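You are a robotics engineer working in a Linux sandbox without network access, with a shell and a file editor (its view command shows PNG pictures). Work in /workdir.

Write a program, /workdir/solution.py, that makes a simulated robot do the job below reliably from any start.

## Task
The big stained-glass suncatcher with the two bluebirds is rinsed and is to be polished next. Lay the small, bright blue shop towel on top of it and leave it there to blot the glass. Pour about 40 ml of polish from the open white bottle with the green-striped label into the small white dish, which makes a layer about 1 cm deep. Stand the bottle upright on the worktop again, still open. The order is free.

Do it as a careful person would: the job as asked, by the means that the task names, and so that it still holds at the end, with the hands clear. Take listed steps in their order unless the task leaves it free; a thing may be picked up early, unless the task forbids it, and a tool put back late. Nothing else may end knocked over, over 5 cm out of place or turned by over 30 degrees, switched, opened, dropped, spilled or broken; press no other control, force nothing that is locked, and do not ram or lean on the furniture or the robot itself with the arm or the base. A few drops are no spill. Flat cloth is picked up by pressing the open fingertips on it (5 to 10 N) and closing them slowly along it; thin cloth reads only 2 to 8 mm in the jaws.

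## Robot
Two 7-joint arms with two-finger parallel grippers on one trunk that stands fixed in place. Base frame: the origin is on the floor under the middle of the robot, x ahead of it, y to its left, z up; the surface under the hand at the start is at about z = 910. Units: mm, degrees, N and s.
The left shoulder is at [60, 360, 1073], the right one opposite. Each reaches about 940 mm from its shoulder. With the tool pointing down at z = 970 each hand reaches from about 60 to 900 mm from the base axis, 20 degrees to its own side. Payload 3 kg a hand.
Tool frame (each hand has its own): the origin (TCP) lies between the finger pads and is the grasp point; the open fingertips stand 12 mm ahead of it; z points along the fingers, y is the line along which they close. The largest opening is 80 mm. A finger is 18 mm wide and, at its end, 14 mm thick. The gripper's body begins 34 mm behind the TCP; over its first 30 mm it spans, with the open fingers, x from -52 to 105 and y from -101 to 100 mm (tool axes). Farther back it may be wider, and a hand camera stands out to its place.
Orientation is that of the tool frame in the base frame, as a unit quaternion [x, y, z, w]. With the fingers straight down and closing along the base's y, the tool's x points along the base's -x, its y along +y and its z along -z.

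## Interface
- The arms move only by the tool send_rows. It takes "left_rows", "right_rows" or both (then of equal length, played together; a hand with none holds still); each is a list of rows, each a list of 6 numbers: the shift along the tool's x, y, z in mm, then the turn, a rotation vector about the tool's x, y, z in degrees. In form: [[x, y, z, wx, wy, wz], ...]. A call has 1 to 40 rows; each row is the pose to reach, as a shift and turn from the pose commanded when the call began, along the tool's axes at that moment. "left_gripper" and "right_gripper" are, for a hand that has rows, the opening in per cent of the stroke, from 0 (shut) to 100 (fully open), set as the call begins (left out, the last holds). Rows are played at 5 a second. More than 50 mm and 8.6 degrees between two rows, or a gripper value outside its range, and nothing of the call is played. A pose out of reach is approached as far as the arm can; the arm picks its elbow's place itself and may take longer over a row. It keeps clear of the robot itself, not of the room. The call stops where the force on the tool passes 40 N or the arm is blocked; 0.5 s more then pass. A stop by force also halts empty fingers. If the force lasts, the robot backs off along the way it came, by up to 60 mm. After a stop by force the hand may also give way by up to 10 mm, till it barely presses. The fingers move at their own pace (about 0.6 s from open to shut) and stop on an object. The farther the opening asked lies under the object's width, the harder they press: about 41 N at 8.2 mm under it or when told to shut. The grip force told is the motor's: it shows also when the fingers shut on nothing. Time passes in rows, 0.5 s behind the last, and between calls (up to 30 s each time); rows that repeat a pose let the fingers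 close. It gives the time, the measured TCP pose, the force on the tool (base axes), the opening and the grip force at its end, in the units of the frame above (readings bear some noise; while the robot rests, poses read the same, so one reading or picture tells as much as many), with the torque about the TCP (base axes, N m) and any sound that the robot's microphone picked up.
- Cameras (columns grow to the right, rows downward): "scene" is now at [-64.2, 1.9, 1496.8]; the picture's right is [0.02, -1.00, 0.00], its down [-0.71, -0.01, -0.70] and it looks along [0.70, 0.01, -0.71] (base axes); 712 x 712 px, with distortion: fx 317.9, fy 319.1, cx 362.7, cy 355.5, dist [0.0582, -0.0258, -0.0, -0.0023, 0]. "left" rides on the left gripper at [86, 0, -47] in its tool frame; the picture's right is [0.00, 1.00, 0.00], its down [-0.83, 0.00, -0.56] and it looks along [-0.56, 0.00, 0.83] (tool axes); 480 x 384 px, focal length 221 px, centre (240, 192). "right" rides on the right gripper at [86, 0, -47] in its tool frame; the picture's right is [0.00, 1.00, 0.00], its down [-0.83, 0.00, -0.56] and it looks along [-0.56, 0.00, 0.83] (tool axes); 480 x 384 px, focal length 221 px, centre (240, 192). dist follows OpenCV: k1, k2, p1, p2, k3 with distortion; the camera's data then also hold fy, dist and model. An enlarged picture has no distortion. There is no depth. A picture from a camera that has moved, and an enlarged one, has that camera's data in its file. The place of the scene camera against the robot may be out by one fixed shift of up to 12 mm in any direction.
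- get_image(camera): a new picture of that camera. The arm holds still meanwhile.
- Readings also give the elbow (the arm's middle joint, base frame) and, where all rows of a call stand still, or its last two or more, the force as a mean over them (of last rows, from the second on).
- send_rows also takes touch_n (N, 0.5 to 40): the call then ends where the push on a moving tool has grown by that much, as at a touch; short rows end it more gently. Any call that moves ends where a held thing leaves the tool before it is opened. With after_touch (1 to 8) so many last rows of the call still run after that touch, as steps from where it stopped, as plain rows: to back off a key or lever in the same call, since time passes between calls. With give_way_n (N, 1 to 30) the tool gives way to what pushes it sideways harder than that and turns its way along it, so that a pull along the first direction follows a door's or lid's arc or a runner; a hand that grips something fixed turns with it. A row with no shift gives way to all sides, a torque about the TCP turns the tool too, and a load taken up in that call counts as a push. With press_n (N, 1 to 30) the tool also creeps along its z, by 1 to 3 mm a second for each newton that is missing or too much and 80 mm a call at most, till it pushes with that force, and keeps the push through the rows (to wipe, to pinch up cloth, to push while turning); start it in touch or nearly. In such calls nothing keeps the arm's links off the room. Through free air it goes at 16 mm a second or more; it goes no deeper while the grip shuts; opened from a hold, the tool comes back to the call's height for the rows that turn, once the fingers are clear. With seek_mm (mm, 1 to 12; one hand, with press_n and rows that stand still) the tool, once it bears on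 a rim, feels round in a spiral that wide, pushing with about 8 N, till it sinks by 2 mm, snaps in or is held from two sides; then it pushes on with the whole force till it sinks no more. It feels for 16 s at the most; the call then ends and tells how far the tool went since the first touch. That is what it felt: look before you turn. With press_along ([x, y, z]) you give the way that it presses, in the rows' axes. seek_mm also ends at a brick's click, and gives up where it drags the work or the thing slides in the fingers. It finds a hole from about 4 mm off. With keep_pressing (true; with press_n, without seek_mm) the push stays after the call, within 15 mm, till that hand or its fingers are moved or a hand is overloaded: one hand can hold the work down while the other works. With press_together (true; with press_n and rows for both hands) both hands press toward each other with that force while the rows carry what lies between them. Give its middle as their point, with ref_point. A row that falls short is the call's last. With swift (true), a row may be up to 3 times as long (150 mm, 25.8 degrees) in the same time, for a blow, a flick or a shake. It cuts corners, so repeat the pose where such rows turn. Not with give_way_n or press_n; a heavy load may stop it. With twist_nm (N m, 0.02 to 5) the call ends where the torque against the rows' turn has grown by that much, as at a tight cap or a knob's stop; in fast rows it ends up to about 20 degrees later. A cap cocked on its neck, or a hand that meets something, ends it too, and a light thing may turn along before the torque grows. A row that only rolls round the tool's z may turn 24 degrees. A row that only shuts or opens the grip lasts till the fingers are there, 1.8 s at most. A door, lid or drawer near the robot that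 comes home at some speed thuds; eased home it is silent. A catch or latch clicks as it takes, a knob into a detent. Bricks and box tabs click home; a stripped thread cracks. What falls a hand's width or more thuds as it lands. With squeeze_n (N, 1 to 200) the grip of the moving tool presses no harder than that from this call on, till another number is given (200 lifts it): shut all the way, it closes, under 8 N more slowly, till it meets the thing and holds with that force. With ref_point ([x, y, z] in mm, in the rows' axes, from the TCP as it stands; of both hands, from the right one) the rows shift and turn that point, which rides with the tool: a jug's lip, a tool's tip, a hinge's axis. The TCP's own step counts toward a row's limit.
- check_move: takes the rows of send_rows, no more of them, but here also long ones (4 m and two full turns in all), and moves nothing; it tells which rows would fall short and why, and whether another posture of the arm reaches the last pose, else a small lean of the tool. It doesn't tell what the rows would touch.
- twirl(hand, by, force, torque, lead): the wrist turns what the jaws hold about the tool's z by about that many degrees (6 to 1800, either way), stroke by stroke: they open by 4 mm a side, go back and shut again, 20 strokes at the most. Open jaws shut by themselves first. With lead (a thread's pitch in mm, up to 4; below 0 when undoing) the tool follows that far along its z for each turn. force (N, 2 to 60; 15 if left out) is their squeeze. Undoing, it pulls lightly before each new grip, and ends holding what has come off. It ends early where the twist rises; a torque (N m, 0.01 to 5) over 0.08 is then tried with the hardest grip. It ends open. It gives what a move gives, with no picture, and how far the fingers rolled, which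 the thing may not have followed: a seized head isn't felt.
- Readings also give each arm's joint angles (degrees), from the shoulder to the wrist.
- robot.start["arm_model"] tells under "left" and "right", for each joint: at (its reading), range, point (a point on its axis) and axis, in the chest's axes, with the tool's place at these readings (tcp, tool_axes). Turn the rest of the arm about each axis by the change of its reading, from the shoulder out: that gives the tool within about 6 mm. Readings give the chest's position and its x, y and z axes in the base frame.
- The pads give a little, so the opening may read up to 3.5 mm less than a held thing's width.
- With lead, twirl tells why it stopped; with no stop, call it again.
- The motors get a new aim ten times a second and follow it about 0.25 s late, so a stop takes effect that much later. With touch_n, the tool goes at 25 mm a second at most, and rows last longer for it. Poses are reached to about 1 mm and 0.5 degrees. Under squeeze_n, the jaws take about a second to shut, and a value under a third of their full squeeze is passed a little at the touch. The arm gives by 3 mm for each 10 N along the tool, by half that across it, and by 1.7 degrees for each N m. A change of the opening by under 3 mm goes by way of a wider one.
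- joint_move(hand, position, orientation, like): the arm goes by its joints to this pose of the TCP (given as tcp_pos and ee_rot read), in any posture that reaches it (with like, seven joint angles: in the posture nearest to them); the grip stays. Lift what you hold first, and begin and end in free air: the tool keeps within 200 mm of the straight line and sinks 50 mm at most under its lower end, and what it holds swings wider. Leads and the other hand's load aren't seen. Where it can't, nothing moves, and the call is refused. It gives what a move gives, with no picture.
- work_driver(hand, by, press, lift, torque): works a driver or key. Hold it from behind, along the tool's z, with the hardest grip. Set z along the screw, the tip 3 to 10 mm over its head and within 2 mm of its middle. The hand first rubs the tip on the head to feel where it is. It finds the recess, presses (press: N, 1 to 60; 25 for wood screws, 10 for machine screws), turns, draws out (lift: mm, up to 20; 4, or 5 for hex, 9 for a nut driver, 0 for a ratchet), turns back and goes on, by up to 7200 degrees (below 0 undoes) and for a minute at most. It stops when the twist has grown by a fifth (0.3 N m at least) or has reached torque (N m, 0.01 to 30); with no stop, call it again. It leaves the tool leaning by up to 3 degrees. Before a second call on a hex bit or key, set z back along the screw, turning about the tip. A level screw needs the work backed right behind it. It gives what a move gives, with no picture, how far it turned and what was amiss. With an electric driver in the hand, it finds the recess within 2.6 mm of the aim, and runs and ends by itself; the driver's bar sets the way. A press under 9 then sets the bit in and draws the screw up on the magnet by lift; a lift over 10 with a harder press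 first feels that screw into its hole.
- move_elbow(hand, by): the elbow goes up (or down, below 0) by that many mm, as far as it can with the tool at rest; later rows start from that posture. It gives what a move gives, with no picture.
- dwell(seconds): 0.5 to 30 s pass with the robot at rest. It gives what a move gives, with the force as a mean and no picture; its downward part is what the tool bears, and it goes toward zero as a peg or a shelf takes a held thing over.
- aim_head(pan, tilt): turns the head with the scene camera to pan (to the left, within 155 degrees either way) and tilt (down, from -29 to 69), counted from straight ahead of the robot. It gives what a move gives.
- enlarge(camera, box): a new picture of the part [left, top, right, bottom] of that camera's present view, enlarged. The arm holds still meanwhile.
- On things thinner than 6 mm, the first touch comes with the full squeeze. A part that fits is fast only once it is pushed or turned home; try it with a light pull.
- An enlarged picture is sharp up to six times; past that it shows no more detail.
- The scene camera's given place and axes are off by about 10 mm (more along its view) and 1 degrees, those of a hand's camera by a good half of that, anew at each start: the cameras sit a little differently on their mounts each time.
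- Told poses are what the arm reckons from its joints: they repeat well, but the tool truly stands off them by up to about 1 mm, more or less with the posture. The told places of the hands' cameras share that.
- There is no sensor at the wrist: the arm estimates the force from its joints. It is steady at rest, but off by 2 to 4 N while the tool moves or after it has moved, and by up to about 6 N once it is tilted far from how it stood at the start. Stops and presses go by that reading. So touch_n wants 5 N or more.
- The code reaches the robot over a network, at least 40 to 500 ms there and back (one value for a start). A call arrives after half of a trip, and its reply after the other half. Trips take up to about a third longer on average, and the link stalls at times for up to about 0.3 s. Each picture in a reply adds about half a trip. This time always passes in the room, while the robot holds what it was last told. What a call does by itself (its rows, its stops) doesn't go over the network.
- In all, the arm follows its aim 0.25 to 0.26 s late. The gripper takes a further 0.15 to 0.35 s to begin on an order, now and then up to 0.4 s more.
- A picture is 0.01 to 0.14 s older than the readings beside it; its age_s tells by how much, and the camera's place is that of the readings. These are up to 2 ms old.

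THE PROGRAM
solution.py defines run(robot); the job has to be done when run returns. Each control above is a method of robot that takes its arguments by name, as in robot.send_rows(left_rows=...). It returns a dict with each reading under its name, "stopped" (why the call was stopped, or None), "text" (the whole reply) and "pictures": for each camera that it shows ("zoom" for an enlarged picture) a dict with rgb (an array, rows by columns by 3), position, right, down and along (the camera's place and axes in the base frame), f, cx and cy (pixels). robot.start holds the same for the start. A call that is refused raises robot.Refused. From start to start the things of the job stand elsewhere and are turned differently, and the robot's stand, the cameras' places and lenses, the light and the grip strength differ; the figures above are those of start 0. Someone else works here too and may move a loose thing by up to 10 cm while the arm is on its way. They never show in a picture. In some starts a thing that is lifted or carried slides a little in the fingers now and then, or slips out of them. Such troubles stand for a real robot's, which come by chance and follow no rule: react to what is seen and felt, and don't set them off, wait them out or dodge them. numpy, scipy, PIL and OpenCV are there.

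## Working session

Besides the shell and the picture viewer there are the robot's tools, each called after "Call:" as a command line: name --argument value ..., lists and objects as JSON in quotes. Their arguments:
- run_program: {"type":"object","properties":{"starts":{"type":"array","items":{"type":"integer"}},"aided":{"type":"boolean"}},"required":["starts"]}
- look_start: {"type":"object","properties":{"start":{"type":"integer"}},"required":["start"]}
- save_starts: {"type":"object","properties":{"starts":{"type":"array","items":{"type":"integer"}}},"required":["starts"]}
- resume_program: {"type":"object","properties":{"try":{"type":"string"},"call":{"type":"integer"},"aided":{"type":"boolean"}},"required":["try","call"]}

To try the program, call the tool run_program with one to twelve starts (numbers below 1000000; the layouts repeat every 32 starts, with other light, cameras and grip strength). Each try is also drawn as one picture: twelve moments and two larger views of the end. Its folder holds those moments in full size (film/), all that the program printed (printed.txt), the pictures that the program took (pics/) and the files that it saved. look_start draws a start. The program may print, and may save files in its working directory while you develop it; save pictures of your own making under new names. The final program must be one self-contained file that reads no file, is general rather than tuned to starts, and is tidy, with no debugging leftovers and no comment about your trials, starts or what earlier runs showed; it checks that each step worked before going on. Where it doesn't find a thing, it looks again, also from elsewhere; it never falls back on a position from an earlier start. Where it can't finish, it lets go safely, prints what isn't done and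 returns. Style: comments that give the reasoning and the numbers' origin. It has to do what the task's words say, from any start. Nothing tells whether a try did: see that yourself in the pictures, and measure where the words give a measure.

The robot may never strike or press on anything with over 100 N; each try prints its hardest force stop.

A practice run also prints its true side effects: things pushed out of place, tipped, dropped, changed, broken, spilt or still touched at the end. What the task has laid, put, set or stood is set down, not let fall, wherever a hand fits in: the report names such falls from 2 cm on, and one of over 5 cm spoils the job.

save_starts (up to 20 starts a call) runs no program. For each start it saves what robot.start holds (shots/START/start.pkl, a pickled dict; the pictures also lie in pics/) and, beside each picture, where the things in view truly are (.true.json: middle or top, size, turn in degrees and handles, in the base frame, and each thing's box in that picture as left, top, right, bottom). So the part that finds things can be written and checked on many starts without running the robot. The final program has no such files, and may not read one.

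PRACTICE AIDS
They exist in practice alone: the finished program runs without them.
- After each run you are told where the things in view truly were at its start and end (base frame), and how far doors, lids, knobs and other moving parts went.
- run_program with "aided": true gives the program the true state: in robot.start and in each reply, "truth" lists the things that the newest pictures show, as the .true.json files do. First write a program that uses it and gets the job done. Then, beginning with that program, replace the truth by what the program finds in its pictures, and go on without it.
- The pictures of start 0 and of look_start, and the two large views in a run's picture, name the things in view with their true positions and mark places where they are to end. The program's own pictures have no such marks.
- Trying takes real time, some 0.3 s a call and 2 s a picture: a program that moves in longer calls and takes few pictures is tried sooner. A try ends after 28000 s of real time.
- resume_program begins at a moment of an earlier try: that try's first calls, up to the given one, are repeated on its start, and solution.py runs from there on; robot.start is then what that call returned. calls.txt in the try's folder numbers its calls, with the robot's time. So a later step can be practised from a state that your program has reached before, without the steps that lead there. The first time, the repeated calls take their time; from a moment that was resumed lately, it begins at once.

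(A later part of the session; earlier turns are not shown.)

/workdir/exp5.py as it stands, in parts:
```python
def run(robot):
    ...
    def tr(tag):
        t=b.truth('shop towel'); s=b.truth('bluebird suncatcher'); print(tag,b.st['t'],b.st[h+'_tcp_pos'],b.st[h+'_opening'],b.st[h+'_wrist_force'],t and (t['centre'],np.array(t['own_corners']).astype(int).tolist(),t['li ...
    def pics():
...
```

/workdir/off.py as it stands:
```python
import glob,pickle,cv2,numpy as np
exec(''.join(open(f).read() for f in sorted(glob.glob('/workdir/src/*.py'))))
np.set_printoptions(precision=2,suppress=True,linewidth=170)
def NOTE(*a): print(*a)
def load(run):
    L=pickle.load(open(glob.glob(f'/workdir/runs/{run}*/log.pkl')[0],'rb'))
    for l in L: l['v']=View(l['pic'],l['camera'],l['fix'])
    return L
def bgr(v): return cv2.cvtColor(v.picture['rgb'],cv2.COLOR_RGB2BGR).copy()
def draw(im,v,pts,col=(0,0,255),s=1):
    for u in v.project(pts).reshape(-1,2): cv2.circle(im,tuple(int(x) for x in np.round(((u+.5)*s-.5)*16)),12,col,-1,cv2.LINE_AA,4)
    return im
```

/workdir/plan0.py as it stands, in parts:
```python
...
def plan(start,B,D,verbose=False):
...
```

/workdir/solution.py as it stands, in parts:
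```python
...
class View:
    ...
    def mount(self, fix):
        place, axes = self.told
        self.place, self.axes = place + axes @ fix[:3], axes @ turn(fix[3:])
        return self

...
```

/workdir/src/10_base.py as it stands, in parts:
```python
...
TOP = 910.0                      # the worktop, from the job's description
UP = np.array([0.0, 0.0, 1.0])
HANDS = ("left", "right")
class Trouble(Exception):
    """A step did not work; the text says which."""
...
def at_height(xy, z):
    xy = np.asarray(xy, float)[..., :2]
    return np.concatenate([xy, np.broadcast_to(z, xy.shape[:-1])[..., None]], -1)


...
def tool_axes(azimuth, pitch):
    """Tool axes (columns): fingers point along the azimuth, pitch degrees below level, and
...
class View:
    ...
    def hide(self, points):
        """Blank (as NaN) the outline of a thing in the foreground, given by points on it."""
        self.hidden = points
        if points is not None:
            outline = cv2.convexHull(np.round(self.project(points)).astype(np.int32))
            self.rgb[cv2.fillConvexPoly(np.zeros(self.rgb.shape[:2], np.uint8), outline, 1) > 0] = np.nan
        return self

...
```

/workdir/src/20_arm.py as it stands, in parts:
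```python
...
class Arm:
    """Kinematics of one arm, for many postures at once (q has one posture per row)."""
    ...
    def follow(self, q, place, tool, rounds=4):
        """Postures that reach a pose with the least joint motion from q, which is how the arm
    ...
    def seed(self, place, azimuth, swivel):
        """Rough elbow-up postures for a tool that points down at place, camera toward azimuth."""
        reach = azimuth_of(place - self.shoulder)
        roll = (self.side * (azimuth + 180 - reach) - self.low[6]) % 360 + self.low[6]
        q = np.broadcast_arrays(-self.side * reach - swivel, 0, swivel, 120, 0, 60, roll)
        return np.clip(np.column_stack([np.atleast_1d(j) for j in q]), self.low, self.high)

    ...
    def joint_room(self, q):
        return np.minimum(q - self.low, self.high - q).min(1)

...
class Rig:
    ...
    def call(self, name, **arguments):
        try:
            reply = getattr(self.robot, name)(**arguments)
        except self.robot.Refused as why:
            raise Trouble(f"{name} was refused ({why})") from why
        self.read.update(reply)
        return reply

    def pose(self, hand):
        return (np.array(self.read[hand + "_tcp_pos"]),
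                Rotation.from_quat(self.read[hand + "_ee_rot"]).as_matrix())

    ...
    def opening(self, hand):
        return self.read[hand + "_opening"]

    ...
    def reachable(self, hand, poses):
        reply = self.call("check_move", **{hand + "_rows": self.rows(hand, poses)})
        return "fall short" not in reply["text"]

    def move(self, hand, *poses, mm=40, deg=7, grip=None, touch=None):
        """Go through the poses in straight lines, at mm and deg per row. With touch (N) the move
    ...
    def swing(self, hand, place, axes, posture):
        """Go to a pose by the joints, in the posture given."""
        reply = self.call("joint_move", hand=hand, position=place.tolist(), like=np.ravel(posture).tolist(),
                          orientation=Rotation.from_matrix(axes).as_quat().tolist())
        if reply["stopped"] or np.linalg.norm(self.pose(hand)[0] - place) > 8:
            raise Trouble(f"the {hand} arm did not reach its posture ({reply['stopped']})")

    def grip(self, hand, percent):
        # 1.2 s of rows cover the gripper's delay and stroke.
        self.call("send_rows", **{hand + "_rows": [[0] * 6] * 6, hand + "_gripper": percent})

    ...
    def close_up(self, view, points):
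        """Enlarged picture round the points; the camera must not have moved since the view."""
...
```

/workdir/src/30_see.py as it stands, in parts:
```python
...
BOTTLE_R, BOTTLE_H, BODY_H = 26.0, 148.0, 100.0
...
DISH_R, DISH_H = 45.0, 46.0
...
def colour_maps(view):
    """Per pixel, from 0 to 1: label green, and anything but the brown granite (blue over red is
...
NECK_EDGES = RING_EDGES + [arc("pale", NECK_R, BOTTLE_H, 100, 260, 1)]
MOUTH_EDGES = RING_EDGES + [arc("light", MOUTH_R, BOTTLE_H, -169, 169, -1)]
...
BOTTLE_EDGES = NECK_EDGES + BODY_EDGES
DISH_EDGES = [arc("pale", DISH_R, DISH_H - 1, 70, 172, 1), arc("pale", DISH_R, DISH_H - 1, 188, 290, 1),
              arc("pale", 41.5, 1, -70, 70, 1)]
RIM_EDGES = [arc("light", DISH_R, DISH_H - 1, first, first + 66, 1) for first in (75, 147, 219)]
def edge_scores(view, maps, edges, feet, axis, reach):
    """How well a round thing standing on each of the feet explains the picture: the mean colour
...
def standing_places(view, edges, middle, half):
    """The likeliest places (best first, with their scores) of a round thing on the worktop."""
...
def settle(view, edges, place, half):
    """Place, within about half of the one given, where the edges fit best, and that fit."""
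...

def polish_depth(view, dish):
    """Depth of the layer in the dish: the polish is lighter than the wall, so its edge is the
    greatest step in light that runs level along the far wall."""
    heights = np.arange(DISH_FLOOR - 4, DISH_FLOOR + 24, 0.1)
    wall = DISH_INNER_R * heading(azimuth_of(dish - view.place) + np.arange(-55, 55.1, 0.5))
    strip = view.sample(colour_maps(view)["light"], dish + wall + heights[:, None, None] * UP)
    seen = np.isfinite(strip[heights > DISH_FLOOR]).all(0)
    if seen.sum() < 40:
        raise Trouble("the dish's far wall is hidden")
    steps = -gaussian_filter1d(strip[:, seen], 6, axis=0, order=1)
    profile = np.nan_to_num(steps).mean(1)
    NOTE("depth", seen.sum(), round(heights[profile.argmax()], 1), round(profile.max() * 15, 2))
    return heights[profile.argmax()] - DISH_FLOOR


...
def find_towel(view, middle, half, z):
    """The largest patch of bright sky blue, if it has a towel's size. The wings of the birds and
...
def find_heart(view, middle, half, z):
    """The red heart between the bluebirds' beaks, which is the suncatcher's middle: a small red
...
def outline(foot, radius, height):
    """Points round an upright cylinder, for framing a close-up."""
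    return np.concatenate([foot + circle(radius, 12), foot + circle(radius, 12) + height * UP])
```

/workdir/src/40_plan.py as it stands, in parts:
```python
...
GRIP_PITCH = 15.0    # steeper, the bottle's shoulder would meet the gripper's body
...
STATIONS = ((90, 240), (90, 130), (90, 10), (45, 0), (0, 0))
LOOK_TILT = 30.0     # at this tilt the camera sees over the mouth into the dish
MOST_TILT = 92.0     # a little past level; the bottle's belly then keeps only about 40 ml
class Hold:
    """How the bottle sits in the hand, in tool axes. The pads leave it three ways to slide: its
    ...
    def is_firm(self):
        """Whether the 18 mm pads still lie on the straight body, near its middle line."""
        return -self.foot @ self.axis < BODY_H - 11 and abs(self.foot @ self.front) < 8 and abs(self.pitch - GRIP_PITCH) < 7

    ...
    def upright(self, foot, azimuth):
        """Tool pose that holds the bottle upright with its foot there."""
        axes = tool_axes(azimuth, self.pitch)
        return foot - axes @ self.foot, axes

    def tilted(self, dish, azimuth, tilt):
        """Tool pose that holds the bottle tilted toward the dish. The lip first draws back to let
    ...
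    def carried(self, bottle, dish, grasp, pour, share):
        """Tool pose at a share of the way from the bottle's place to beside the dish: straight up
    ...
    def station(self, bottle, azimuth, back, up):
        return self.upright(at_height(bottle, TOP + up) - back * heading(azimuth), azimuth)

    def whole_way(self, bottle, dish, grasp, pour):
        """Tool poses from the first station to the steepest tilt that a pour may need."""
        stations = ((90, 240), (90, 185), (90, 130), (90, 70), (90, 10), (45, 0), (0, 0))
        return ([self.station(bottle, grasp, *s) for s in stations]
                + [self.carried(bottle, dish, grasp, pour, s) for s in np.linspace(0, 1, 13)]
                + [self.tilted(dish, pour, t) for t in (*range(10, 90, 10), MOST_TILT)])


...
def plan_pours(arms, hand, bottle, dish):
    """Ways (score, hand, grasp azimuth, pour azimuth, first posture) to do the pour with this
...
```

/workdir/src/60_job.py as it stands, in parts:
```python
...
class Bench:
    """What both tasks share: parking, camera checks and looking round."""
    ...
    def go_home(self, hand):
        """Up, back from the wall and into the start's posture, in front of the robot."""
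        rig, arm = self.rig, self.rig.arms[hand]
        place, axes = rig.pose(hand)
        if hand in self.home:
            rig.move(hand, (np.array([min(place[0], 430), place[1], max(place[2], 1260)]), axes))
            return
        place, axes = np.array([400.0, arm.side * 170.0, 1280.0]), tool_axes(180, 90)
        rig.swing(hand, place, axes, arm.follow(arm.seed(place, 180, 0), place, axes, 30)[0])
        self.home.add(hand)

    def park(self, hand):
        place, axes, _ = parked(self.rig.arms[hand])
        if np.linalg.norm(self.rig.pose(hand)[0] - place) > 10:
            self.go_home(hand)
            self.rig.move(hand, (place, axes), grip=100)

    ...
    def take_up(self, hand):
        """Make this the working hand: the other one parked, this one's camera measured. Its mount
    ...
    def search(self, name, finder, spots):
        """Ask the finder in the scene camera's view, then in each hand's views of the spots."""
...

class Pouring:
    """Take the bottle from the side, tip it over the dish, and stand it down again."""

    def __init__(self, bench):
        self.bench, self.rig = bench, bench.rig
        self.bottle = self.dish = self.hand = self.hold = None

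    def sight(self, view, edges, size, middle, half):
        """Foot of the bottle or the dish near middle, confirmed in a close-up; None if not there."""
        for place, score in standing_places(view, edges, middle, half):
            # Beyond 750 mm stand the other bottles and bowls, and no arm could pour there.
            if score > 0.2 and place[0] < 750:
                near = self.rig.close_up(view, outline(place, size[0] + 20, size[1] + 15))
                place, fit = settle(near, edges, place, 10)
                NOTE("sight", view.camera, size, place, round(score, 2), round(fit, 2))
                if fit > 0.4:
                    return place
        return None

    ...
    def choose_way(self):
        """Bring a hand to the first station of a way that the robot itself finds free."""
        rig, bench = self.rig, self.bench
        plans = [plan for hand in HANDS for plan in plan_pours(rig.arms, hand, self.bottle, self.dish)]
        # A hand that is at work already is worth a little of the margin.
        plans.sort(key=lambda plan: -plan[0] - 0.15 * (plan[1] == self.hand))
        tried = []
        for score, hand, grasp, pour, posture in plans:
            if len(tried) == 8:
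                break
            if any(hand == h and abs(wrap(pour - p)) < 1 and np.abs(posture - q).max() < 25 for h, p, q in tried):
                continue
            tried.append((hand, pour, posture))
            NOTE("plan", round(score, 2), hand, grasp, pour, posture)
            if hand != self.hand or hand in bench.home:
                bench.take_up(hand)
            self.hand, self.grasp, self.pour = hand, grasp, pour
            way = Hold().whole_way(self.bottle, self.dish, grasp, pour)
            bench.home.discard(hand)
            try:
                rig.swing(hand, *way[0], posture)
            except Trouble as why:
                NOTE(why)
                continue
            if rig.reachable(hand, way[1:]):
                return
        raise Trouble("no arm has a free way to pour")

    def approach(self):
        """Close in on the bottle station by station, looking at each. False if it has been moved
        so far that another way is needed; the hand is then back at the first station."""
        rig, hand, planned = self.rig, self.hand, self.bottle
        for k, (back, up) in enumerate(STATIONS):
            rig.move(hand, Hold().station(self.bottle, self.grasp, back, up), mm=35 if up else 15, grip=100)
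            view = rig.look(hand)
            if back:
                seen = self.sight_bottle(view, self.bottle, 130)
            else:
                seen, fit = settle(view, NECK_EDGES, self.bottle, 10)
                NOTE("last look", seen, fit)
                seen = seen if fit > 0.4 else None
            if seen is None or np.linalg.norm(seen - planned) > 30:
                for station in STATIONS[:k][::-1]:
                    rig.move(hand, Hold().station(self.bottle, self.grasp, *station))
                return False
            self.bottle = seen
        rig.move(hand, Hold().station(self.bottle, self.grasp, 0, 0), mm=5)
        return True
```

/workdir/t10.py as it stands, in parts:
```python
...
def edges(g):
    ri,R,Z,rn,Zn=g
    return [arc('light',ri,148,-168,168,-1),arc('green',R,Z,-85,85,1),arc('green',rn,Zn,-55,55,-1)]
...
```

```bash
cd /workdir; python3 - <<'E'
s=open('src/30_see.py').read()
s=s.replace("""def polish_depth(""","""def neck_slide(view, place, axes):
    \"\"\"How far the held bottle has slid (the arguments of Hold) when the tool has this pose, and
    how well that fits. It may also sit a little to one side, between the pads.\"\"\"
    maps = colour_maps(view)

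    def fit(hold, offsets, reach):
        feet = place + (hold.foot + offsets @ [hold.axis, hold.front, [0, 1, 0]]) @ axes.T
        return edge_scores(view, maps, MOUTH_EDGES, feet, axes @ hold.axis, reach)

    offsets = np.mgrid[-36:6:1.5, -18:18:1.5, -2:3:2].reshape(3, -1).T
    up, forward, side = offsets[fit(Hold(), offsets, 1.0).argmax()]
    x = np.array([up, forward, 0, side])
    for reach in (1.0, 0.6, 0.3):
        best = minimize(lambda x: -fit(Hold(*x[:3]), np.array([[0, 0, x[3]]]), reach)[0], x, method="Nelder-Mead",
                        options={"initial_simplex": x + np.eye(5, 4) * [reach, reach, 5 * reach, reach], "xatol": 0.02})
        x = best.x
    return x[:3], -best.fun


def polish_depth(""")
open('src/30_see.py','w').write(s)

s=open('src/60_job.py').read()
s=s[:s.index('class Pouring:')]
s=s.replace("""        place, axes = np.array([400.0, arm.side * 170.0, 1280.0]), tool_axes(180, 90)
        rig.swing(hand, place, axes, arm.follow(arm.seed(place, 180, 0), place, axes, 30)[0])
""","""        rig.swing(hand, *arm.posture(np.array([400.0, arm.side * 170.0, 1280.0]), 180, 90))
""")
open('src/60_job.py','w').write(s.rstrip()+'\n')
E
cat > src/70_towel.py <<'E'


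class Blotting:
    """Pinch the towel near its front edge and drape it over the suncatcher, with the right hand,
    which is on the sink's side."""

    HAND = "right"
    # Leaning forward keeps the wrist off the back wall and points the camera nearly straight down.
    AXES = tool_axes(0, 62)
    GLASS = TOP + 15.0               # the suncatcher's top
    READY = np.array([500.0, -170.0, 1230.0])

    def __init__(self, bench):
        self.bench, self.rig = bench, bench.rig
        self.heart = self.towel = None

    def go(self, place, **how):
        return self.rig.move(self.HAND, (place, self.AXES), **how)

    def look_down(self, target):
        """The camera's view from about 280 mm over the target; it rides 54 mm ahead of the TCP."""
        self.go(at_height(target, TOP + 200) - [100, 0, 0])
        return self.rig.look(self.HAND)

    def survey(self):
        bench, middle = self.bench, np.array([700.0, -100.0, TOP])
        spots = ((700, -200), (800, 50), (500, -100))
        bench.take_up(self.HAND)
        self.towel = bench.search("towel", lambda view: find_towel(view, middle, 400, TOP + 8), spots)
        if self.heart is None:
            self.heart = bench.search("suncatcher", lambda view: find_heart(view, middle, 400, self.GLASS), spots)
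        bench.take_up(self.HAND)
        bench.home.discard(self.HAND)
        self.rig.swing(self.HAND, *self.rig.arms[self.HAND].posture(self.READY, 0, 62))

    def sight_heart(self, view):
        """Take the heart's place from this view, unless the towel hides it."""
        heart = find_heart(view, self.heart, 300, self.GLASS)
        NOTE("heart", heart)
        if heart is not None:
            self.heart = heart

    def sight_towel(self, view, near):
        self.towel = find_towel(view, near, 300, TOP + 12)
        if self.towel is None:
            raise Trouble("the towel is not where it was")
        NOTE("towel", self.towel.middle, self.towel.area)

    def pinch_point(self):
        """20 mm inside the front edge and 20 mm right of the middle, away from the cup beside it."""
        points, y = self.towel.points, self.towel.middle[1] - 20
        return np.array([np.percentile(points[np.abs(points[:, 1] - y) < 15, 0], 1) + 20, y, TOP])

    def pick_up(self):
        """Pinch a fold and lift it. Returns the pinch's offset from the towel's middle."""
        rig = self.rig
        self.sight_towel(self.look_down(self.towel.middle), self.towel.middle)
        for _ in range(3):
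            pinch = self.pinch_point()
            # An opening of 44 mm gathers a ridge that is stiff enough to hold the cloth out level.
            self.go(pinch + [-20, 0, 120], grip=55)
            self.sight_towel(rig.look(self.HAND), self.towel.middle)
            if np.linalg.norm(self.pinch_point() - pinch) < 15:
                break
        pinch = self.pinch_point()
        self.go(pinch + 55 * UP, mm=20)
        # The force reading drifts as the arm moves, so a touch above the cloth is tried again.
        for _ in range(3):
            if not self.go(pinch + 6 * UP, mm=5, touch=6) or rig.pose(self.HAND)[0][2] < TOP + 40:
                break
        NOTE("touch", rig.pose(self.HAND)[0])
        rig.grip(self.HAND, 0)
        place = rig.pose(self.HAND)[0]
        for by, mm in (([-5, 0, 40], 8), ([-30, 0, 100], 12), ([-60, 0, 150], 15)):
            self.go(place + by, mm=mm)
        self.check_pinch()
        return (pinch - self.towel.middle) * [1, 1, 0]

    def check_pinch(self):
        NOTE("pinch", self.rig.opening(self.HAND))
        if self.rig.opening(self.HAND) < 0.8:        # the fold reads about 2 mm
            raise Trouble("the towel is not in the fingers")

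    def lay(self, offset):
        """The fold leaves a flap hanging on each side. Sweeping to the right as the long left one
        lands, then back for the short one, spreads both. The cloth ends 10 mm short of the pinch."""
        rig = self.rig
        self.go(at_height(self.heart + offset, self.GLASS) + [10, 55, 150], mm=15)
        self.check_pinch()
        self.sight_heart(rig.look(self.HAND))
        end = at_height(self.heart + offset, self.GLASS) + [10, 0, 0]
        for y, z in ((55, 110), (50, 85), (15, 65), (-15, 50)):
            self.go(end + [0, y, z], mm=8)
        self.go(end + 22 * UP, mm=5, touch=6)
        rig.grip(self.HAND, 45)
        self.go(end + [-25, 0, 70], mm=8)

    def covers(self):
        """Whether the towel lies open with the suncatcher's middle well inside its edges."""
        view = self.look_down(self.heart)
        self.sight_heart(view)
        self.sight_towel(view, self.heart)
        return self.towel.area > 10000 and np.linalg.norm((self.towel.middle - self.heart)[:2]) < 40

    def withdraw(self):
        """Open, draw back and up, and return to the start's posture."""
        rig, hand = self.rig, self.HAND
        if hand not in self.bench.home:
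            place = rig.pose(hand)[0]
            self.go(np.array([place[0] - 30, place[1], max(place[2], TOP + 200)]), grip=100)
            self.go(self.READY)
            self.bench.go_home(hand)

    def attempt(self):
        self.survey()
        if self.covers():
            return
        self.lay(self.pick_up())
        if not self.covers():
            raise Trouble("the towel does not lie well on the suncatcher")
E
cat > src/80_pour.py <<'E'


class Pouring:
    """Take the bottle from the side, pour in portions, measuring each, and stand it down again."""

    WANTED = 40.0
    ML_PER_MM = 4.0                  # the job says that 40 ml are about 1 cm deep
    ML_PER_DEGREE = 6.5              # near level: a surface of 112 by 47 mm turns about the neck

    def __init__(self, bench):
        self.bench, self.rig = bench, bench.rig
        self.bottle = self.dish = self.hand = None
        self.hold = None                             # None while the fingers are open
        self.station = None                          # how many STATIONS the hand has gone down
        self.share = self.tilt = 0.0                 # how far the bottle is along its way
        self.next_tilt = 80.0                        # too little for 40 ml unless it is 2/3 full
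        self.poured = 0.0

    # ---- looking

    def look(self):
        """The hand camera's view without the held bottle."""
        place, axes = self.rig.pose(self.hand)
        return self.rig.look(self.hand).hide(place + self.hold.outline() @ axes.T if self.hold else None)

    def sight(self, view, edges, size, middle, half):
        """Foot of the bottle or the dish near middle, confirmed in a close-up; None if not there."""
        for place, score in standing_places(view, edges, middle, half):
            # Beyond 750 mm stand the other bottles and bowls, and no arm could pour there.
            if score > 0.2 and place[0] < 750:
                near = self.rig.close_up(view, outline(place, size[0] + 20, size[1] + 15))
                place, fit = settle(near, edges, place, 10)
                NOTE("sight", view.camera, size, place, round(score, 2), round(fit, 2))
                if fit > 0.3:
                    return place
        return None

    def sight_bottle(self, view, middle, half):
        return self.sight(view, BOTTLE_EDGES, (BOTTLE_R, BOTTLE_H), middle, half)

    def sight_dish(self, view, middle, half):
        return self.sight(view, DISH_EDGES, (DISH_R, DISH_H), middle, half)

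    def survey(self):
        bench = self.bench
        if "scene" not in bench.checked:
            bench.take_up("left")
        for hand in HANDS:
            bench.park(hand)
        middle, spots = np.array([450.0, 300.0, TOP]), ((400, 300), (400, 620), (420, 0))
        self.bottle = bench.search("bottle", lambda view: self.sight_bottle(view, middle, 550), spots)
        self.dish = bench.search("dish", lambda view: self.sight_dish(view, middle, 550), spots)

    # ---- taking the bottle

    def choose_way(self):
        """Bring a hand to the first station of a way that the robot itself finds free."""
        rig, bench = self.rig, self.bench
        plans = [plan for hand in HANDS for plan in plan_pours(rig.arms, hand, self.bottle, self.dish)]
        tried = []
        for score, hand, grasp, pour, posture in sorted(plans, key=lambda plan: -plan[0]):
            if any(hand == h and pour == p and np.abs(posture - q).max() < 25 for h, p, q in tried):
                continue
            tried.append((hand, pour, posture))
            NOTE("plan", round(score, 2), hand, grasp, pour, posture)
            bench.take_up(hand)
            self.hand, self.grasp, self.pour = hand, grasp, pour
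            way = Hold().whole_way(self.bottle, self.dish, grasp, pour)
            bench.home.discard(hand)
            try:
                rig.swing(hand, *way[0], posture)
                if rig.reachable(hand, way[1:]):
                    return
            except Trouble as why:
                print("Trying another way:", why)
            if len(tried) == 8:
                break
        raise Trouble("no arm has a free way to pour")

    def go_to_station(self, number):
        back, up = STATIONS[number]
        self.station = number
        self.rig.move(self.hand, Hold().station(self.bottle, self.grasp, back, up), mm=15 if up < 50 else 35, grip=100)

    def approach(self):
        """Close in on the bottle station by station, finding it anew from each."""
        planned = self.bottle
        for number, (back, _) in enumerate(STATIONS):
            self.go_to_station(number)
            if back:
                seen = self.sight_bottle(self.look(), self.bottle, 130)
            else:
                seen, fit = settle(self.look(), NECK_EDGES, self.bottle, 10)
                NOTE("last look", seen, fit)
                seen = seen if fit > 0.3 else None
            if seen is None or np.linalg.norm(seen - planned) > 30:
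                raise Trouble("the bottle is not where it was")
            self.bottle = seen
        self.go_to_station(len(STATIONS) - 1)

    def take(self):
        """Grip and lift the bottle. The picture of it gripped but still standing is the zero for
        later slides, which cancels what remains of the camera's error."""
        rig = self.rig
        self.hold, self.share, self.tilt = Hold(), 0.0, 0.0
        rig.grip(self.hand, 0)
        self.zero = self.measure_slide()
        rig.move(self.hand, self.pose_at(0, 0), mm=6)
        self.check_hold()

    def measure_slide(self):
        slide, fit = neck_slide(KEEP(self, "hold", self.rig.look(self.hand)), *self.rig.pose(self.hand))
        NOTE("slide", slide, round(fit, 2), self.rig.opening(self.hand), TRUE(self))
        if fit < 0.25 or self.rig.opening(self.hand) < 20:
            raise Trouble("the bottle is not in the fingers")
        return slide

    def check_hold(self):
        self.hold = Hold(*(self.measure_slide() - self.zero))
        if not self.hold.is_firm():
            raise Trouble("the bottle has slid in the fingers")

    # ---- carrying and pouring

    def pose_at(self, share, tilt):
        if tilt > 0:
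            return self.hold.tilted(self.dish, self.pour, tilt)
        return self.hold.carried(self.bottle, self.dish, self.grasp, self.pour, np.array(share))

    def carry_to(self, share):
        shares, self.share = np.linspace(self.share, share, 13)[1:], share
        self.rig.move(self.hand, *[self.pose_at(s, 0) for s in shares], mm=15, deg=4)

    def tilt_to(self, tilt, step=3.0):
        tilts = np.linspace(self.tilt, tilt, int(abs(tilt - self.tilt) / step) + 2)[1:]
        self.tilt = tilt
        self.rig.move(self.hand, *[self.pose_at(1, t) for t in tilts], mm=15)

    def follow_dish(self, seen):
        if np.linalg.norm(seen - self.dish) > 30:
            raise Trouble("the dish is not where it was")
        self.dish = seen

    def carry(self):
        """To beside the dish, in legs of at most 120 mm with a look at bottle and dish between."""
        legs = int(np.linalg.norm(self.pose_at(1, 0)[0] - self.pose_at(0, 0)[0]) / 120) + 1
        for leg in range(legs):
            seen = self.sight_dish(self.rig.look("scene"), self.dish, 130)
            if seen is not None:                     # the arm may hide it; it is found for sure later
                self.follow_dish(seen)
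            self.carry_to((leg + 1) / legs)
            self.check_hold()

    def gauge(self):
        """Draw back, find the dish exactly, and read how many ml it holds."""
        self.tilt_to(LOOK_TILT)
        self.rig.call("dwell", seconds=2.0)          # for the ripples to die
        self.check_hold()
        view = KEEP(self, "gauge", self.look())
        seen = self.sight_dish(view, self.dish, 130)
        if seen is None:
            raise Trouble("the dish is not in sight")
        near = KEEP(self, "near", self.rig.close_up(view, outline(seen, DISH_R + 8, DISH_H)))
        seen, fit = settle(near, RIM_EDGES, seen, 5)
        self.follow_dish(seen)
        self.poured = max(polish_depth(near, seen), 0) * self.ML_PER_MM
        NOTE("GAUGE", round(self.poured, 1), seen, round(fit, 2))

    def dose(self):
        """At a given tilt the flow ends by itself once the level inside has sunk to the neck, so
        each portion is set by its tilt: short of what is missing, and 4 degrees more at most."""
        self.gauge()
        while self.poured < self.WANTED - 3:
            if self.next_tilt > MOST_TILT:
                raise Trouble(f"the bottle gives no more; the dish holds about {self.poured:.0f} ml")
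            self.tilt_to(self.next_tilt - 10)
            self.check_hold()
            self.tilt_to(self.next_tilt, step=0.7)   # slowly, or the polish would slop out
            self.rig.call("dwell", seconds=8.0)
            NOTE("tilt", self.next_tilt)
            self.gauge()
            self.next_tilt += np.clip(0.95 * (self.WANTED - self.poured) / self.ML_PER_DEGREE, 0.3, 4)

    # ---- putting it back

    def put_down(self):
        """Back along the way, down till the foot touches, and open."""
        rig, hand = self.rig, self.hand
        if self.tilt > 0:
            self.tilt_to(0)
        if self.share > 0:
            self.remeasure()
            self.carry_to(0)
        self.remeasure()
        place, axes = rig.pose(hand)
        foot = place + axes @ self.hold.foot
        self.bottle = at_height(foot, TOP)
        rig.move(hand, self.hold.upright(at_height(foot, max(min(foot[2], TOP + 5), TOP + 1)), self.grasp), mm=6, deg=2)
        # 1.5 mm too low makes sure of the touch; the arm gives that much for 10 N.
        rig.move(hand, self.hold.upright(at_height(foot, TOP - 1.5), self.grasp), mm=1.5, touch=8)
        NOTE("down", rig.pose(hand)[0], rig.read[hand + "_wrist_force"], TRUE(self))
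        rig.grip(hand, 100)
        self.hold = None

    def remeasure(self):
        """Bring the hold up to date, whether it is firm or not."""
        try:
            self.check_hold()
        except Trouble as why:
            print("Putting the bottle back:", why)

    def withdraw(self):
        if self.hold:
            self.put_down()
        if self.station is not None:
            for number in range(self.station, 0, -1):
                self.go_to_station(number - 1)
            self.station = None
        if self.hand:
            self.bench.go_home(self.hand)

    def attempt(self):
        self.survey()
        self.choose_way()
        self.approach()
        self.take()
        self.carry()
        self.dose()
E
cat > src/90_run.py <<'E'


def persist(task, name, tries=5):
    """Try a task till it works, letting go and drawing back after each try."""
    for _ in range(tries):
        done = False
        try:
            task.attempt()
            done = True
        except Trouble as why:
            print(f"{name}: {why}.")
        try:
            task.withdraw()
        except Trouble as why:
            print(f"{name}, drawing back: {why}.")
        if done:
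            return True
    print(f"NOT DONE: {name}.")
    return False


def run(robot):
    bench = Bench(robot)
    persist(Blotting(bench), "Laying the towel")
    persist(Pouring(bench), "Pouring the polish")
    for hand in HANDS:
        bench.park(hand)
E
cat > dbg.py <<'E'


import pickle
_LOG=[]
def truth(rig,name):
    return next((t for t in rig.read.get('truth',[]) if t['name']==name),None)
def KEEP(task,tag,view,**k):
    rig=task.rig
    _LOG.append(dict(tag=tag,pic=view.picture,camera=view.camera,fix=rig.fix[view.camera].copy(),hidden=view.hidden,dish=getattr(task,'dish',None),read={a:b for a,b in rig.read.items() if a not in('pictures','text','arm_model')},**k))
    return view
def TRUE(task):
    t=truth(task.rig,'polish bottle')
    if not t: return ''
    pl,ax=task.rig.pose(task.hand); f,_,a=tool_axes(0,GRIP_PITCH); c=ax.T@(np.array(t['centre'])-pl)
    return 'true mid up/fwd %.1f %.1f tilt %s vs %.1f'%(c@a+6,c@f-1,t.get('tilt'),np.degrees(np.arccos(np.clip((ax@a)[2],-1,1))))
np.set_printoptions(precision=1,suppress=True,linewidth=170)
_F=[]
def NOTE(*a): _F.append(' '.join(str(x) for x in a))
_print=print
def print(*a): NOTE(*a); _print(*a)
_run=run
def run(robot):
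    try: _run(robot)
    finally:
        pickle.dump(_LOG,open('log.pkl','wb')); open('notes.txt','w').write('\n'.join(_F)+'\n')
        _print(*[l for l in _F if l.startswith(('GAUGE','plan'))],sep=' | ')
E
cat >> off.py <<'E'
def KEEP(t,tag,v,**k): return v
E
sed -i "s/l\['v'\]=View(l\['pic'\],l\['camera'\],l\['fix'\])/l['v']=View(l['pic'],l['camera'],l['fix']).hide(l.get('hidden'))/" off.py
cat > t11.py <<'E'
from off import *
import time,json
L=load('015')
for l in L:
    if l['camera']=='left' and l['pic']['f']<222:
        r=l['read']; t=time.time()
        print(l['tag'],l.get('tilt'),*neck_slide(l['v'],np.array(r['left_tcp_pos']),Rotation.from_quat(r['left_ee_rot']).as_matrix()),round(time.time()-t,2))
st=pickle.load(open('shots/0/start.pkl','rb')); arm=Arm(st,'right'); np.set_printoptions(precision=0)
for dx,dy in ((0,50),(0,-150),(-50,-150),(-50,50),(0,150)):
    q=arm.posture(Blotting.READY,0,62)[2]; print(dx,dy,q)
    p0=Blotting.READY
    for p in ([602,-232,1110],[811,-14,1110],[863,-34,926],[803,-34,1076],[660,-197,1075],[660,-252,947],[600,-232,1110]):
        p=np.array(p)+[dx,dy,0]
        for k in range(1,9): q,ok=arm.follow(q,p0+(p-p0)*k/8,Blotting.AXES)
        p0=p; print('   ',ok,q,arm.joint_room(q))
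E
python3 t11.py
```

```text
hold None [-0.45  0.98  0.4 ] 0.7907618880271912 0.19
hold None [-0.77  0.71  0.41] 0.7980217933654785 0.27
hold None [-0.63  1.11  0.29] 0.8269136548042297 0.2
tilt 45 [-0.66  0.5  -0.21] 0.9634833335876465 0.2
tilt 60 [-0.95  1.37  0.11] 0.9141554832458496 0.25
pour 76.0 [-0.28  1.22  0.2 ] 0.878528892993927 0.33
pour 77.0 [-0.23  1.13 -0.37] 0.8797377943992615 0.23
pour 78.0 [-0.16  1.13 -0.39] 0.8870797157287598 0.28
pour 79.0 [-0.32  1.24 -0.45] 0.8911557197570801 0.29
pour 80.0 [-0.41  1.31 -0.44] 0.8904116749763489 0.26
pour 81.0 [-0.2   1.19  0.18] 0.8868377804756165 0.25
pour 82.0 [-0.25  1.39 -0.41] 0.8925607204437256 0.28
pour 83.0 [-0.54  1.45 -0.43] 0.88008052110672 0.27
pour 84.0 [-0.27  1.25 -0.52] 0.8612868189811707 0.24
pour 85.0 [-0.03  1.01  0.1 ] 0.8392975926399231 0.26
pour 86.0 [-0.06  1.09 -0.38] 0.8597827553749084 0.25
pour 86 [-0.26  1.18  0.07] 0.8640468716621399 0.26
pour 86 [-0.26  1.31 -0.41] 0.8742537498474121 0.28
pour 86 [ 0.    1.16 -0.38] 0.8726289868354797 0.28
after None [-0.42  1.02  0.11] 0.8733797669410706 0.28
after None [-0.21  0.99 -0.75] 0.8241427540779114 0.24
dump None [ 0.65  0.81 -1.96] 0.7945663332939148 0.28
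0 50 [[  23.  -29.    3.  133.  -13.   52. -148.]]
    [ True] [[  19.   -9.   -0.  132.  -17.   31. -148.]] [42.]
    [ True] [[  29.   49.    4.   46.  -19.   61. -144.]] [40.]
    [ True] [[  26.   75.    2.   27.  -18.   54. -146.]] [21.]
    [ True] [[  25.   43.    6.   62.  -22.   52. -141.]] [56.]
    [ True] [[  16.    5.    5.  121.  -20.   29. -144.]] [53.]
    [ True] [[  14.   15.   -2.  129.  -31.   11. -138.]] [44.]
    [ True] [[  15.   -9.    4.  132.  -16.   31. -149.]] [42.]
0 -150 [[  23.  -29.    3.  133.  -13.   52. -148.]]
    [ True] [[  20.  -15.  -22.  138.   -9.   28. -176.]] [33.]
    [ True] [[  27.   28.  -14.   85.   -2.   42. -163.]] [46.]
    [ True] [[  21.   48.  -11.   78.    2.   27. -166.]] [43.]
    [ True] [[  26.   26.  -14.   91.   -1.   36. -164.]] [45.]
    [ True] [[  20.   -2.  -19.  130.   -3.   24. -177.]] [32.]
    [ True] [[  11.   13.  -12.  133.   25.    7. -204.]] [5.]
    [ True] [[  16.  -15.  -19.  138.   -7.   28. -177.]] [32.]
-50 -150 [[  23.  -29.    3.  133.  -13.   52. -148.]]
    [ True] [[  18.  -24.  -21.  146.  -14.   29. -173.]] [28.]
    [ True] [[  27.   18.  -12.   98.   -7.   37. -159.]] [50.]
    [ True] [[  22.   39.  -10.   94.   -3.   20. -161.]] [48.]
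    [ True] [[  26.   18.  -12.  104.   -7.   32. -160.]] [49.]
    [ True] [[  20.  -10.  -18.  139.   -9.   23. -172.]] [35.]
    [ True] [[  18.    6.  -19.  143.   29.    4. -208.]] [1.]
    [ True] [[  17.  -25.  -20.  147.  -14.   29. -173.]] [27.]
-50 50 [[  23.  -29.    3.  133.  -13.   52. -148.]]
    [ True] [[  20.  -17.    1.  140.  -18.   32. -146.]] [34.]
    [ True] [[  27.   35.    7.   70.  -23.   53. -137.]] [64.]
    [ True] [[  25.   53.    4.   66.  -26.   38. -136.]] [46.]
    [ True] [[  26.   32.    7.   80.  -24.   46. -136.]] [67.]
    [ True] [[  17.   -3.    5.  130.  -21.   28. -141.]] [44.]
    [ True] [[  14.    8.   -2.  137.  -39.    9. -130.]] [37.]
    [ True] [[  18.  -17.    3.  140.  -17.   32. -146.]] [34.]
0 150 [[  23.  -29.    3.  133.  -13.   52. -148.]]
    [ True] [[  21.   -2.    8.  123.  -22.   36. -136.]] [51.]
    [False] [[  36.   63.    3.   23.  -20.   71. -141.]] [17.]
    [False] [[  36.   77.  -12.   23.   -4.   56. -143.]] [17.]
    [False] [[  40.   66.  -16.   23.   -0.   68. -144.]] [17.]
    [False] [[  21.   99.  -12.    6.    3.  161. -147.]] [0.]
    [False] [[  17.   99.  -10.    6.    3.  157. -150.]] [0.]
    [False] [[  21.   99.   -9.    6.    2.  171. -150.]] [0.]
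```

```bash
cd /workdir; python3 - <<'E'
s=open('src/70_towel.py').read()
s=s.replace("""    # Leaning forward keeps the wrist off the back wall and points the camera nearly straight down.
    AXES = tool_axes(0, 62)
""","")
s=s.replace("self.heart = self.towel = None","self.heart = self.towel = self.axes = None").replace("self.AXES","self.axes")
s=s.replace("""        self.rig.swing(self.HAND, *self.rig.arms[self.HAND].posture(self.READY, 0, 62))
""","""        # Leaning forward keeps the wrist off the back wall and adds reach; where less will do, the
        # wrist stays bent, and so free to turn, over the nearer suncatcher.
        arm = self.rig.arms[self.HAND]
        pitch = np.interp(np.linalg.norm((self.pinch_point() - arm.shoulder)[:2]), [800, 890, 940], [72, 60, 45])
        self.axes = tool_axes(0, pitch)
        self.rig.swing(self.HAND, *arm.posture(self.READY, 0, pitch))
""")
open('src/70_towel.py','w').write(s)
s=open('src/80_pour.py').read()
s=s.replace("""        self.zero = self.measure_slide()
""","""        self.zero = self.slide = self.measure_slide()
""")
s=s.replace("""        self.hold = Hold(*(self.measure_slide() - self.zero))
""","""        slide = self.measure_slide()
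        # Readings scatter by 0.5 mm and 0.5 degrees, which would unsettle the portions.
        if np.abs(slide - self.slide).max() > 1.5:
            self.slide, self.hold = slide, Hold(*(slide - self.zero))
""")
open('src/80_pour.py','w').write(s)
E
cat src/*.py dbg.py > solution.py; python3 -m pyflakes solution.py 2>/dev/null | head; python3 -c "import solution"
```

```text
(no output)
```

Call:
run_program --starts '[9,6]' --aided true

```text
start 9: the program ran to its end; ended at 303 s after 166 calls; force stops 0; side effects: none; picture: runs/017_start9/film.png
truly, at the start (base frame, mm): shop towel middle [911.0, -14.0, 919.0], its own corners [[841.0, 64.0, 916.0], [846.0, -98.0, 922.0], [984.0, -77.0, 937.0], [981.0, 60.0, 925.0]], 82% lying open; bluebird suncatcher middle [713.0, -232.0, 923.0], turned -88.0 degrees; polish bottle middle [493.0, 253.0, 984.0], turned -56.0 degrees; polish dish middle [467.0, 368.0, 933.0], turned -35.0 degrees; granite worktop top [630.0, 572.0, 910.0], turned -90.0 degrees; polish bottle cap middle [400.0, 0.0, 918.0], turned -90.0 degrees; stained paper towel middle [685.0, 95.0, 911.0], its own corners [[543.0, 205.0, 910.0], [549.0, -22.0, 911.0], [827.0, -15.0, 912.0], [821.0, 212.0, 911.0]], 100% lying open; fresh paper towel middle [877.0, -150.0, 1393.0], its own corners [[859.0, -37.0, 1289.0], [858.0, -263.0, 1289.0], [945.0, -263.0, 1446.0], [945.0, -37.0, 1446.0]], 42% lying open; stained paper towel middle [690.0, 332.0, 911.0], its own corners [[554.0, 449.0, 910.0], [548.0, 222.0, 910.0], [826.0, 214.0, 911.0], [832.0, 442.0, 910.0]], 100% lying open; mixer tap spout middle [752.0, -425.0, 1188.0], turned to 0.0 degrees (shut 0.0, open 60.0); heart suncatcher middle [593.0, 520.0, 912.0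], turned -82.0 degrees; towel unit drawer middle [514.0, 80.0, 788.0], slid to 0.0 (shut 0.0, open 475.0)
truly, at the end (base frame, mm): shop towel middle [911.0, -14.0, 919.0], its own corners [[841.0, 64.0, 916.0], [846.0, -98.0, 922.0], [984.0, -77.0, 937.0], [981.0, 60.0, 925.0]], 82% lying open; bluebird suncatcher middle [713.0, -232.0, 923.0], turned -88.0 degrees; polish bottle middle [495.0, 250.0, 984.0], turned -56.0 degrees; polish dish middle [467.0, 368.0, 933.0], turned -35.0 degrees; granite worktop top [630.0, 572.0, 910.0], turned -90.0 degrees; bottle cap middle [536.0, -758.0, 939.0], turned -152.0 degrees; mixer tap spout middle [752.0, -425.0, 1188.0], turned to 0.0 degrees (shut 0.0, open 60.0)
truly, parts that move: mixer tap spout turns from 0 (shut) to 60 (open) degrees: 0 at the start, 0 to 0 on the way, 0 at the end; towel unit drawer slides from 0 (shut) to 475 (open) mm: 0 at the start, 0 to 0 on the way, 0 at the end; tap lever turns from 0 (shut) to 40 (open) degrees: 0 at the start, 0 to 0 on the way, 0 at the end; supply unit drawer slides from 0 (shut) to 475 (open) mm: 0 at the start, 0 to 0 on the way, 0 at the end
Laying the towel: the towel is not where it was.
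Laying the towel: the towel is not where it was.
Laying the towel: the towel is not where it was.
Laying the towel: the towel is not where it was.
Laying the towel: the towel is not where it was.
NOT DONE: Laying the towel.
plan 1.03 left 120.0 120.0 [-107.5  -50.   114.2   64.5  -23.9  134.9  -74. ] | GAUGE 2.8 [467.1 368.9 910. ] 1.01 | GAUGE 0.0 [467.1 369.2 910. ] 1.06 | GAUGE 21.6 [467.1 368.9 910. ] 1.05 | GAUGE 34.4 [467.1 369.5 910. ] 1.07 | GAUGE 43.2 [467.1 368.8 910. ] 1.05

start 6: the program ran to its end; ended at 464 s after 290 calls; force stops 0; side effects: none; picture: runs/017_start6/film.png
truly, at the start (base frame, mm): shop towel middle [911.0, -14.0, 919.0], its own corners [[841.0, 64.0, 916.0], [846.0, -98.0, 922.0], [984.0, -76.0, 937.0], [981.0, 60.0, 925.0]], 82% lying open; bluebird suncatcher middle [713.0, -232.0, 923.0], turned -88.0 degrees; polish bottle middle [471.0, 107.0, 984.0], turned 137.0 degrees; polish dish middle [348.0, 244.0, 933.0], turned -37.0 degrees; granite worktop top [629.0, 573.0, 910.0], turned -90.0 degrees; polish bottle cap middle [400.0, 0.0, 918.0], turned -90.0 degrees; stained paper towel middle [685.0, 95.0, 911.0], its own corners [[543.0, 205.0, 910.0], [549.0, -22.0, 911.0], [827.0, -15.0, 912.0], [821.0, 212.0, 911.0]], 100% lying open; stained paper towel middle [690.0, 332.0, 911.0], its own corners [[554.0, 450.0, 910.0], [548.0, 222.0, 910.0], [826.0, 214.0, 911.0], [832.0, 442.0, 910.0]], 100% lying open; mixer tap spout middle [752.0, -425.0, 1188.0], turned to 0.0 degrees (shut 0.0, open 60.0); fresh paper towel middle [877.0, -150.0, 1393.0], its own corners [[859.0, -37.0, 1289.0], [858.0, -263.0, 1289.0], [945.0, -263.0, 1446.0], [945.0, -37.0, 1446.0]], 42% lying open; heart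 suncatcher middle [593.0, 520.0, 912.0], turned -82.0 degrees; towel unit drawer middle [514.0, 80.0, 788.0], slid to 0.0 (shut 0.0, open 475.0)
truly, at the end (base frame, mm): shop towel middle [911.0, -14.0, 919.0], its own corners [[841.0, 64.0, 916.0], [846.0, -98.0, 922.0], [984.0, -76.0, 937.0], [981.0, 60.0, 925.0]], 82% lying open; bluebird suncatcher middle [713.0, -232.0, 923.0], turned -88.0 degrees; polish bottle middle [472.0, 106.0, 984.0], turned 129.0 degrees; polish dish middle [348.0, 244.0, 933.0], turned -37.0 degrees; granite worktop top [629.0, 573.0, 910.0], turned -90.0 degrees; bottle cap middle [536.0, -758.0, 939.0], turned -152.0 degrees; mixer tap spout middle [752.0, -425.0, 1188.0], turned to 0.0 degrees (shut 0.0, open 60.0)
truly, parts that move: mixer tap spout turns from 0 (shut) to 60 (open) degrees: 0 at the start, 0 to 0 on the way, 0 at the end; towel unit drawer slides from 0 (shut) to 475 (open) mm: 0 at the start, 0 to 0 on the way, 0 at the end; tap lever turns from 0 (shut) to 40 (open) degrees: 0 at the start, 0 to 0 on the way, 0 at the end; supply unit drawer slides from 0 (shut) to 475 (open) mm: 0 at the start, 0 to 0 on the way, 0 at the end
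Laying the towel: the towel is not where it was.
Laying the towel: the towel is not where it was.
Laying the towel: the towel is not where it was.
Laying the towel: the towel is not where it was.
Laying the towel: the towel is not where it was.
NOT DONE: Laying the towel.
Pouring the polish: the dish is not in sight.
Pouring the polish: the bottle has slid in the fingers.
Putting the bottle back: the bottle has slid in the fingers
Putting the bottle back: the bottle has slid in the fingers
Pouring the polish: the dish is not in sight.
Pouring the polish: the dish is not in sight.
Pouring the polish: the bottle has slid in the fingers.
Putting the bottle back: the bottle has slid in the fingers
NOT DONE: Pouring the polish.
plan 1.1 right 114.0 150.0 [ 57.8   3.5 -37.7 109.4  76.7  88.7  67.4] | plan 1.1 right 114.0 150.0 [ 57.8   3.5 -37.7 109.4  76.7  88.7  67.4] | plan 1.1 right 114.0 150.0 [ 57.8   3.6 -37.7 109.3  76.7  88.7  67.4] | plan 1.1 right 114.0 150.0 [ 57.8   3.4 -37.7 109.5  76.6  88.6  67.4] | plan 1.1 right 114.0 150.0 [ 57.8   3.7 -37.7 109.2  76.8  88.7  67.5]
```

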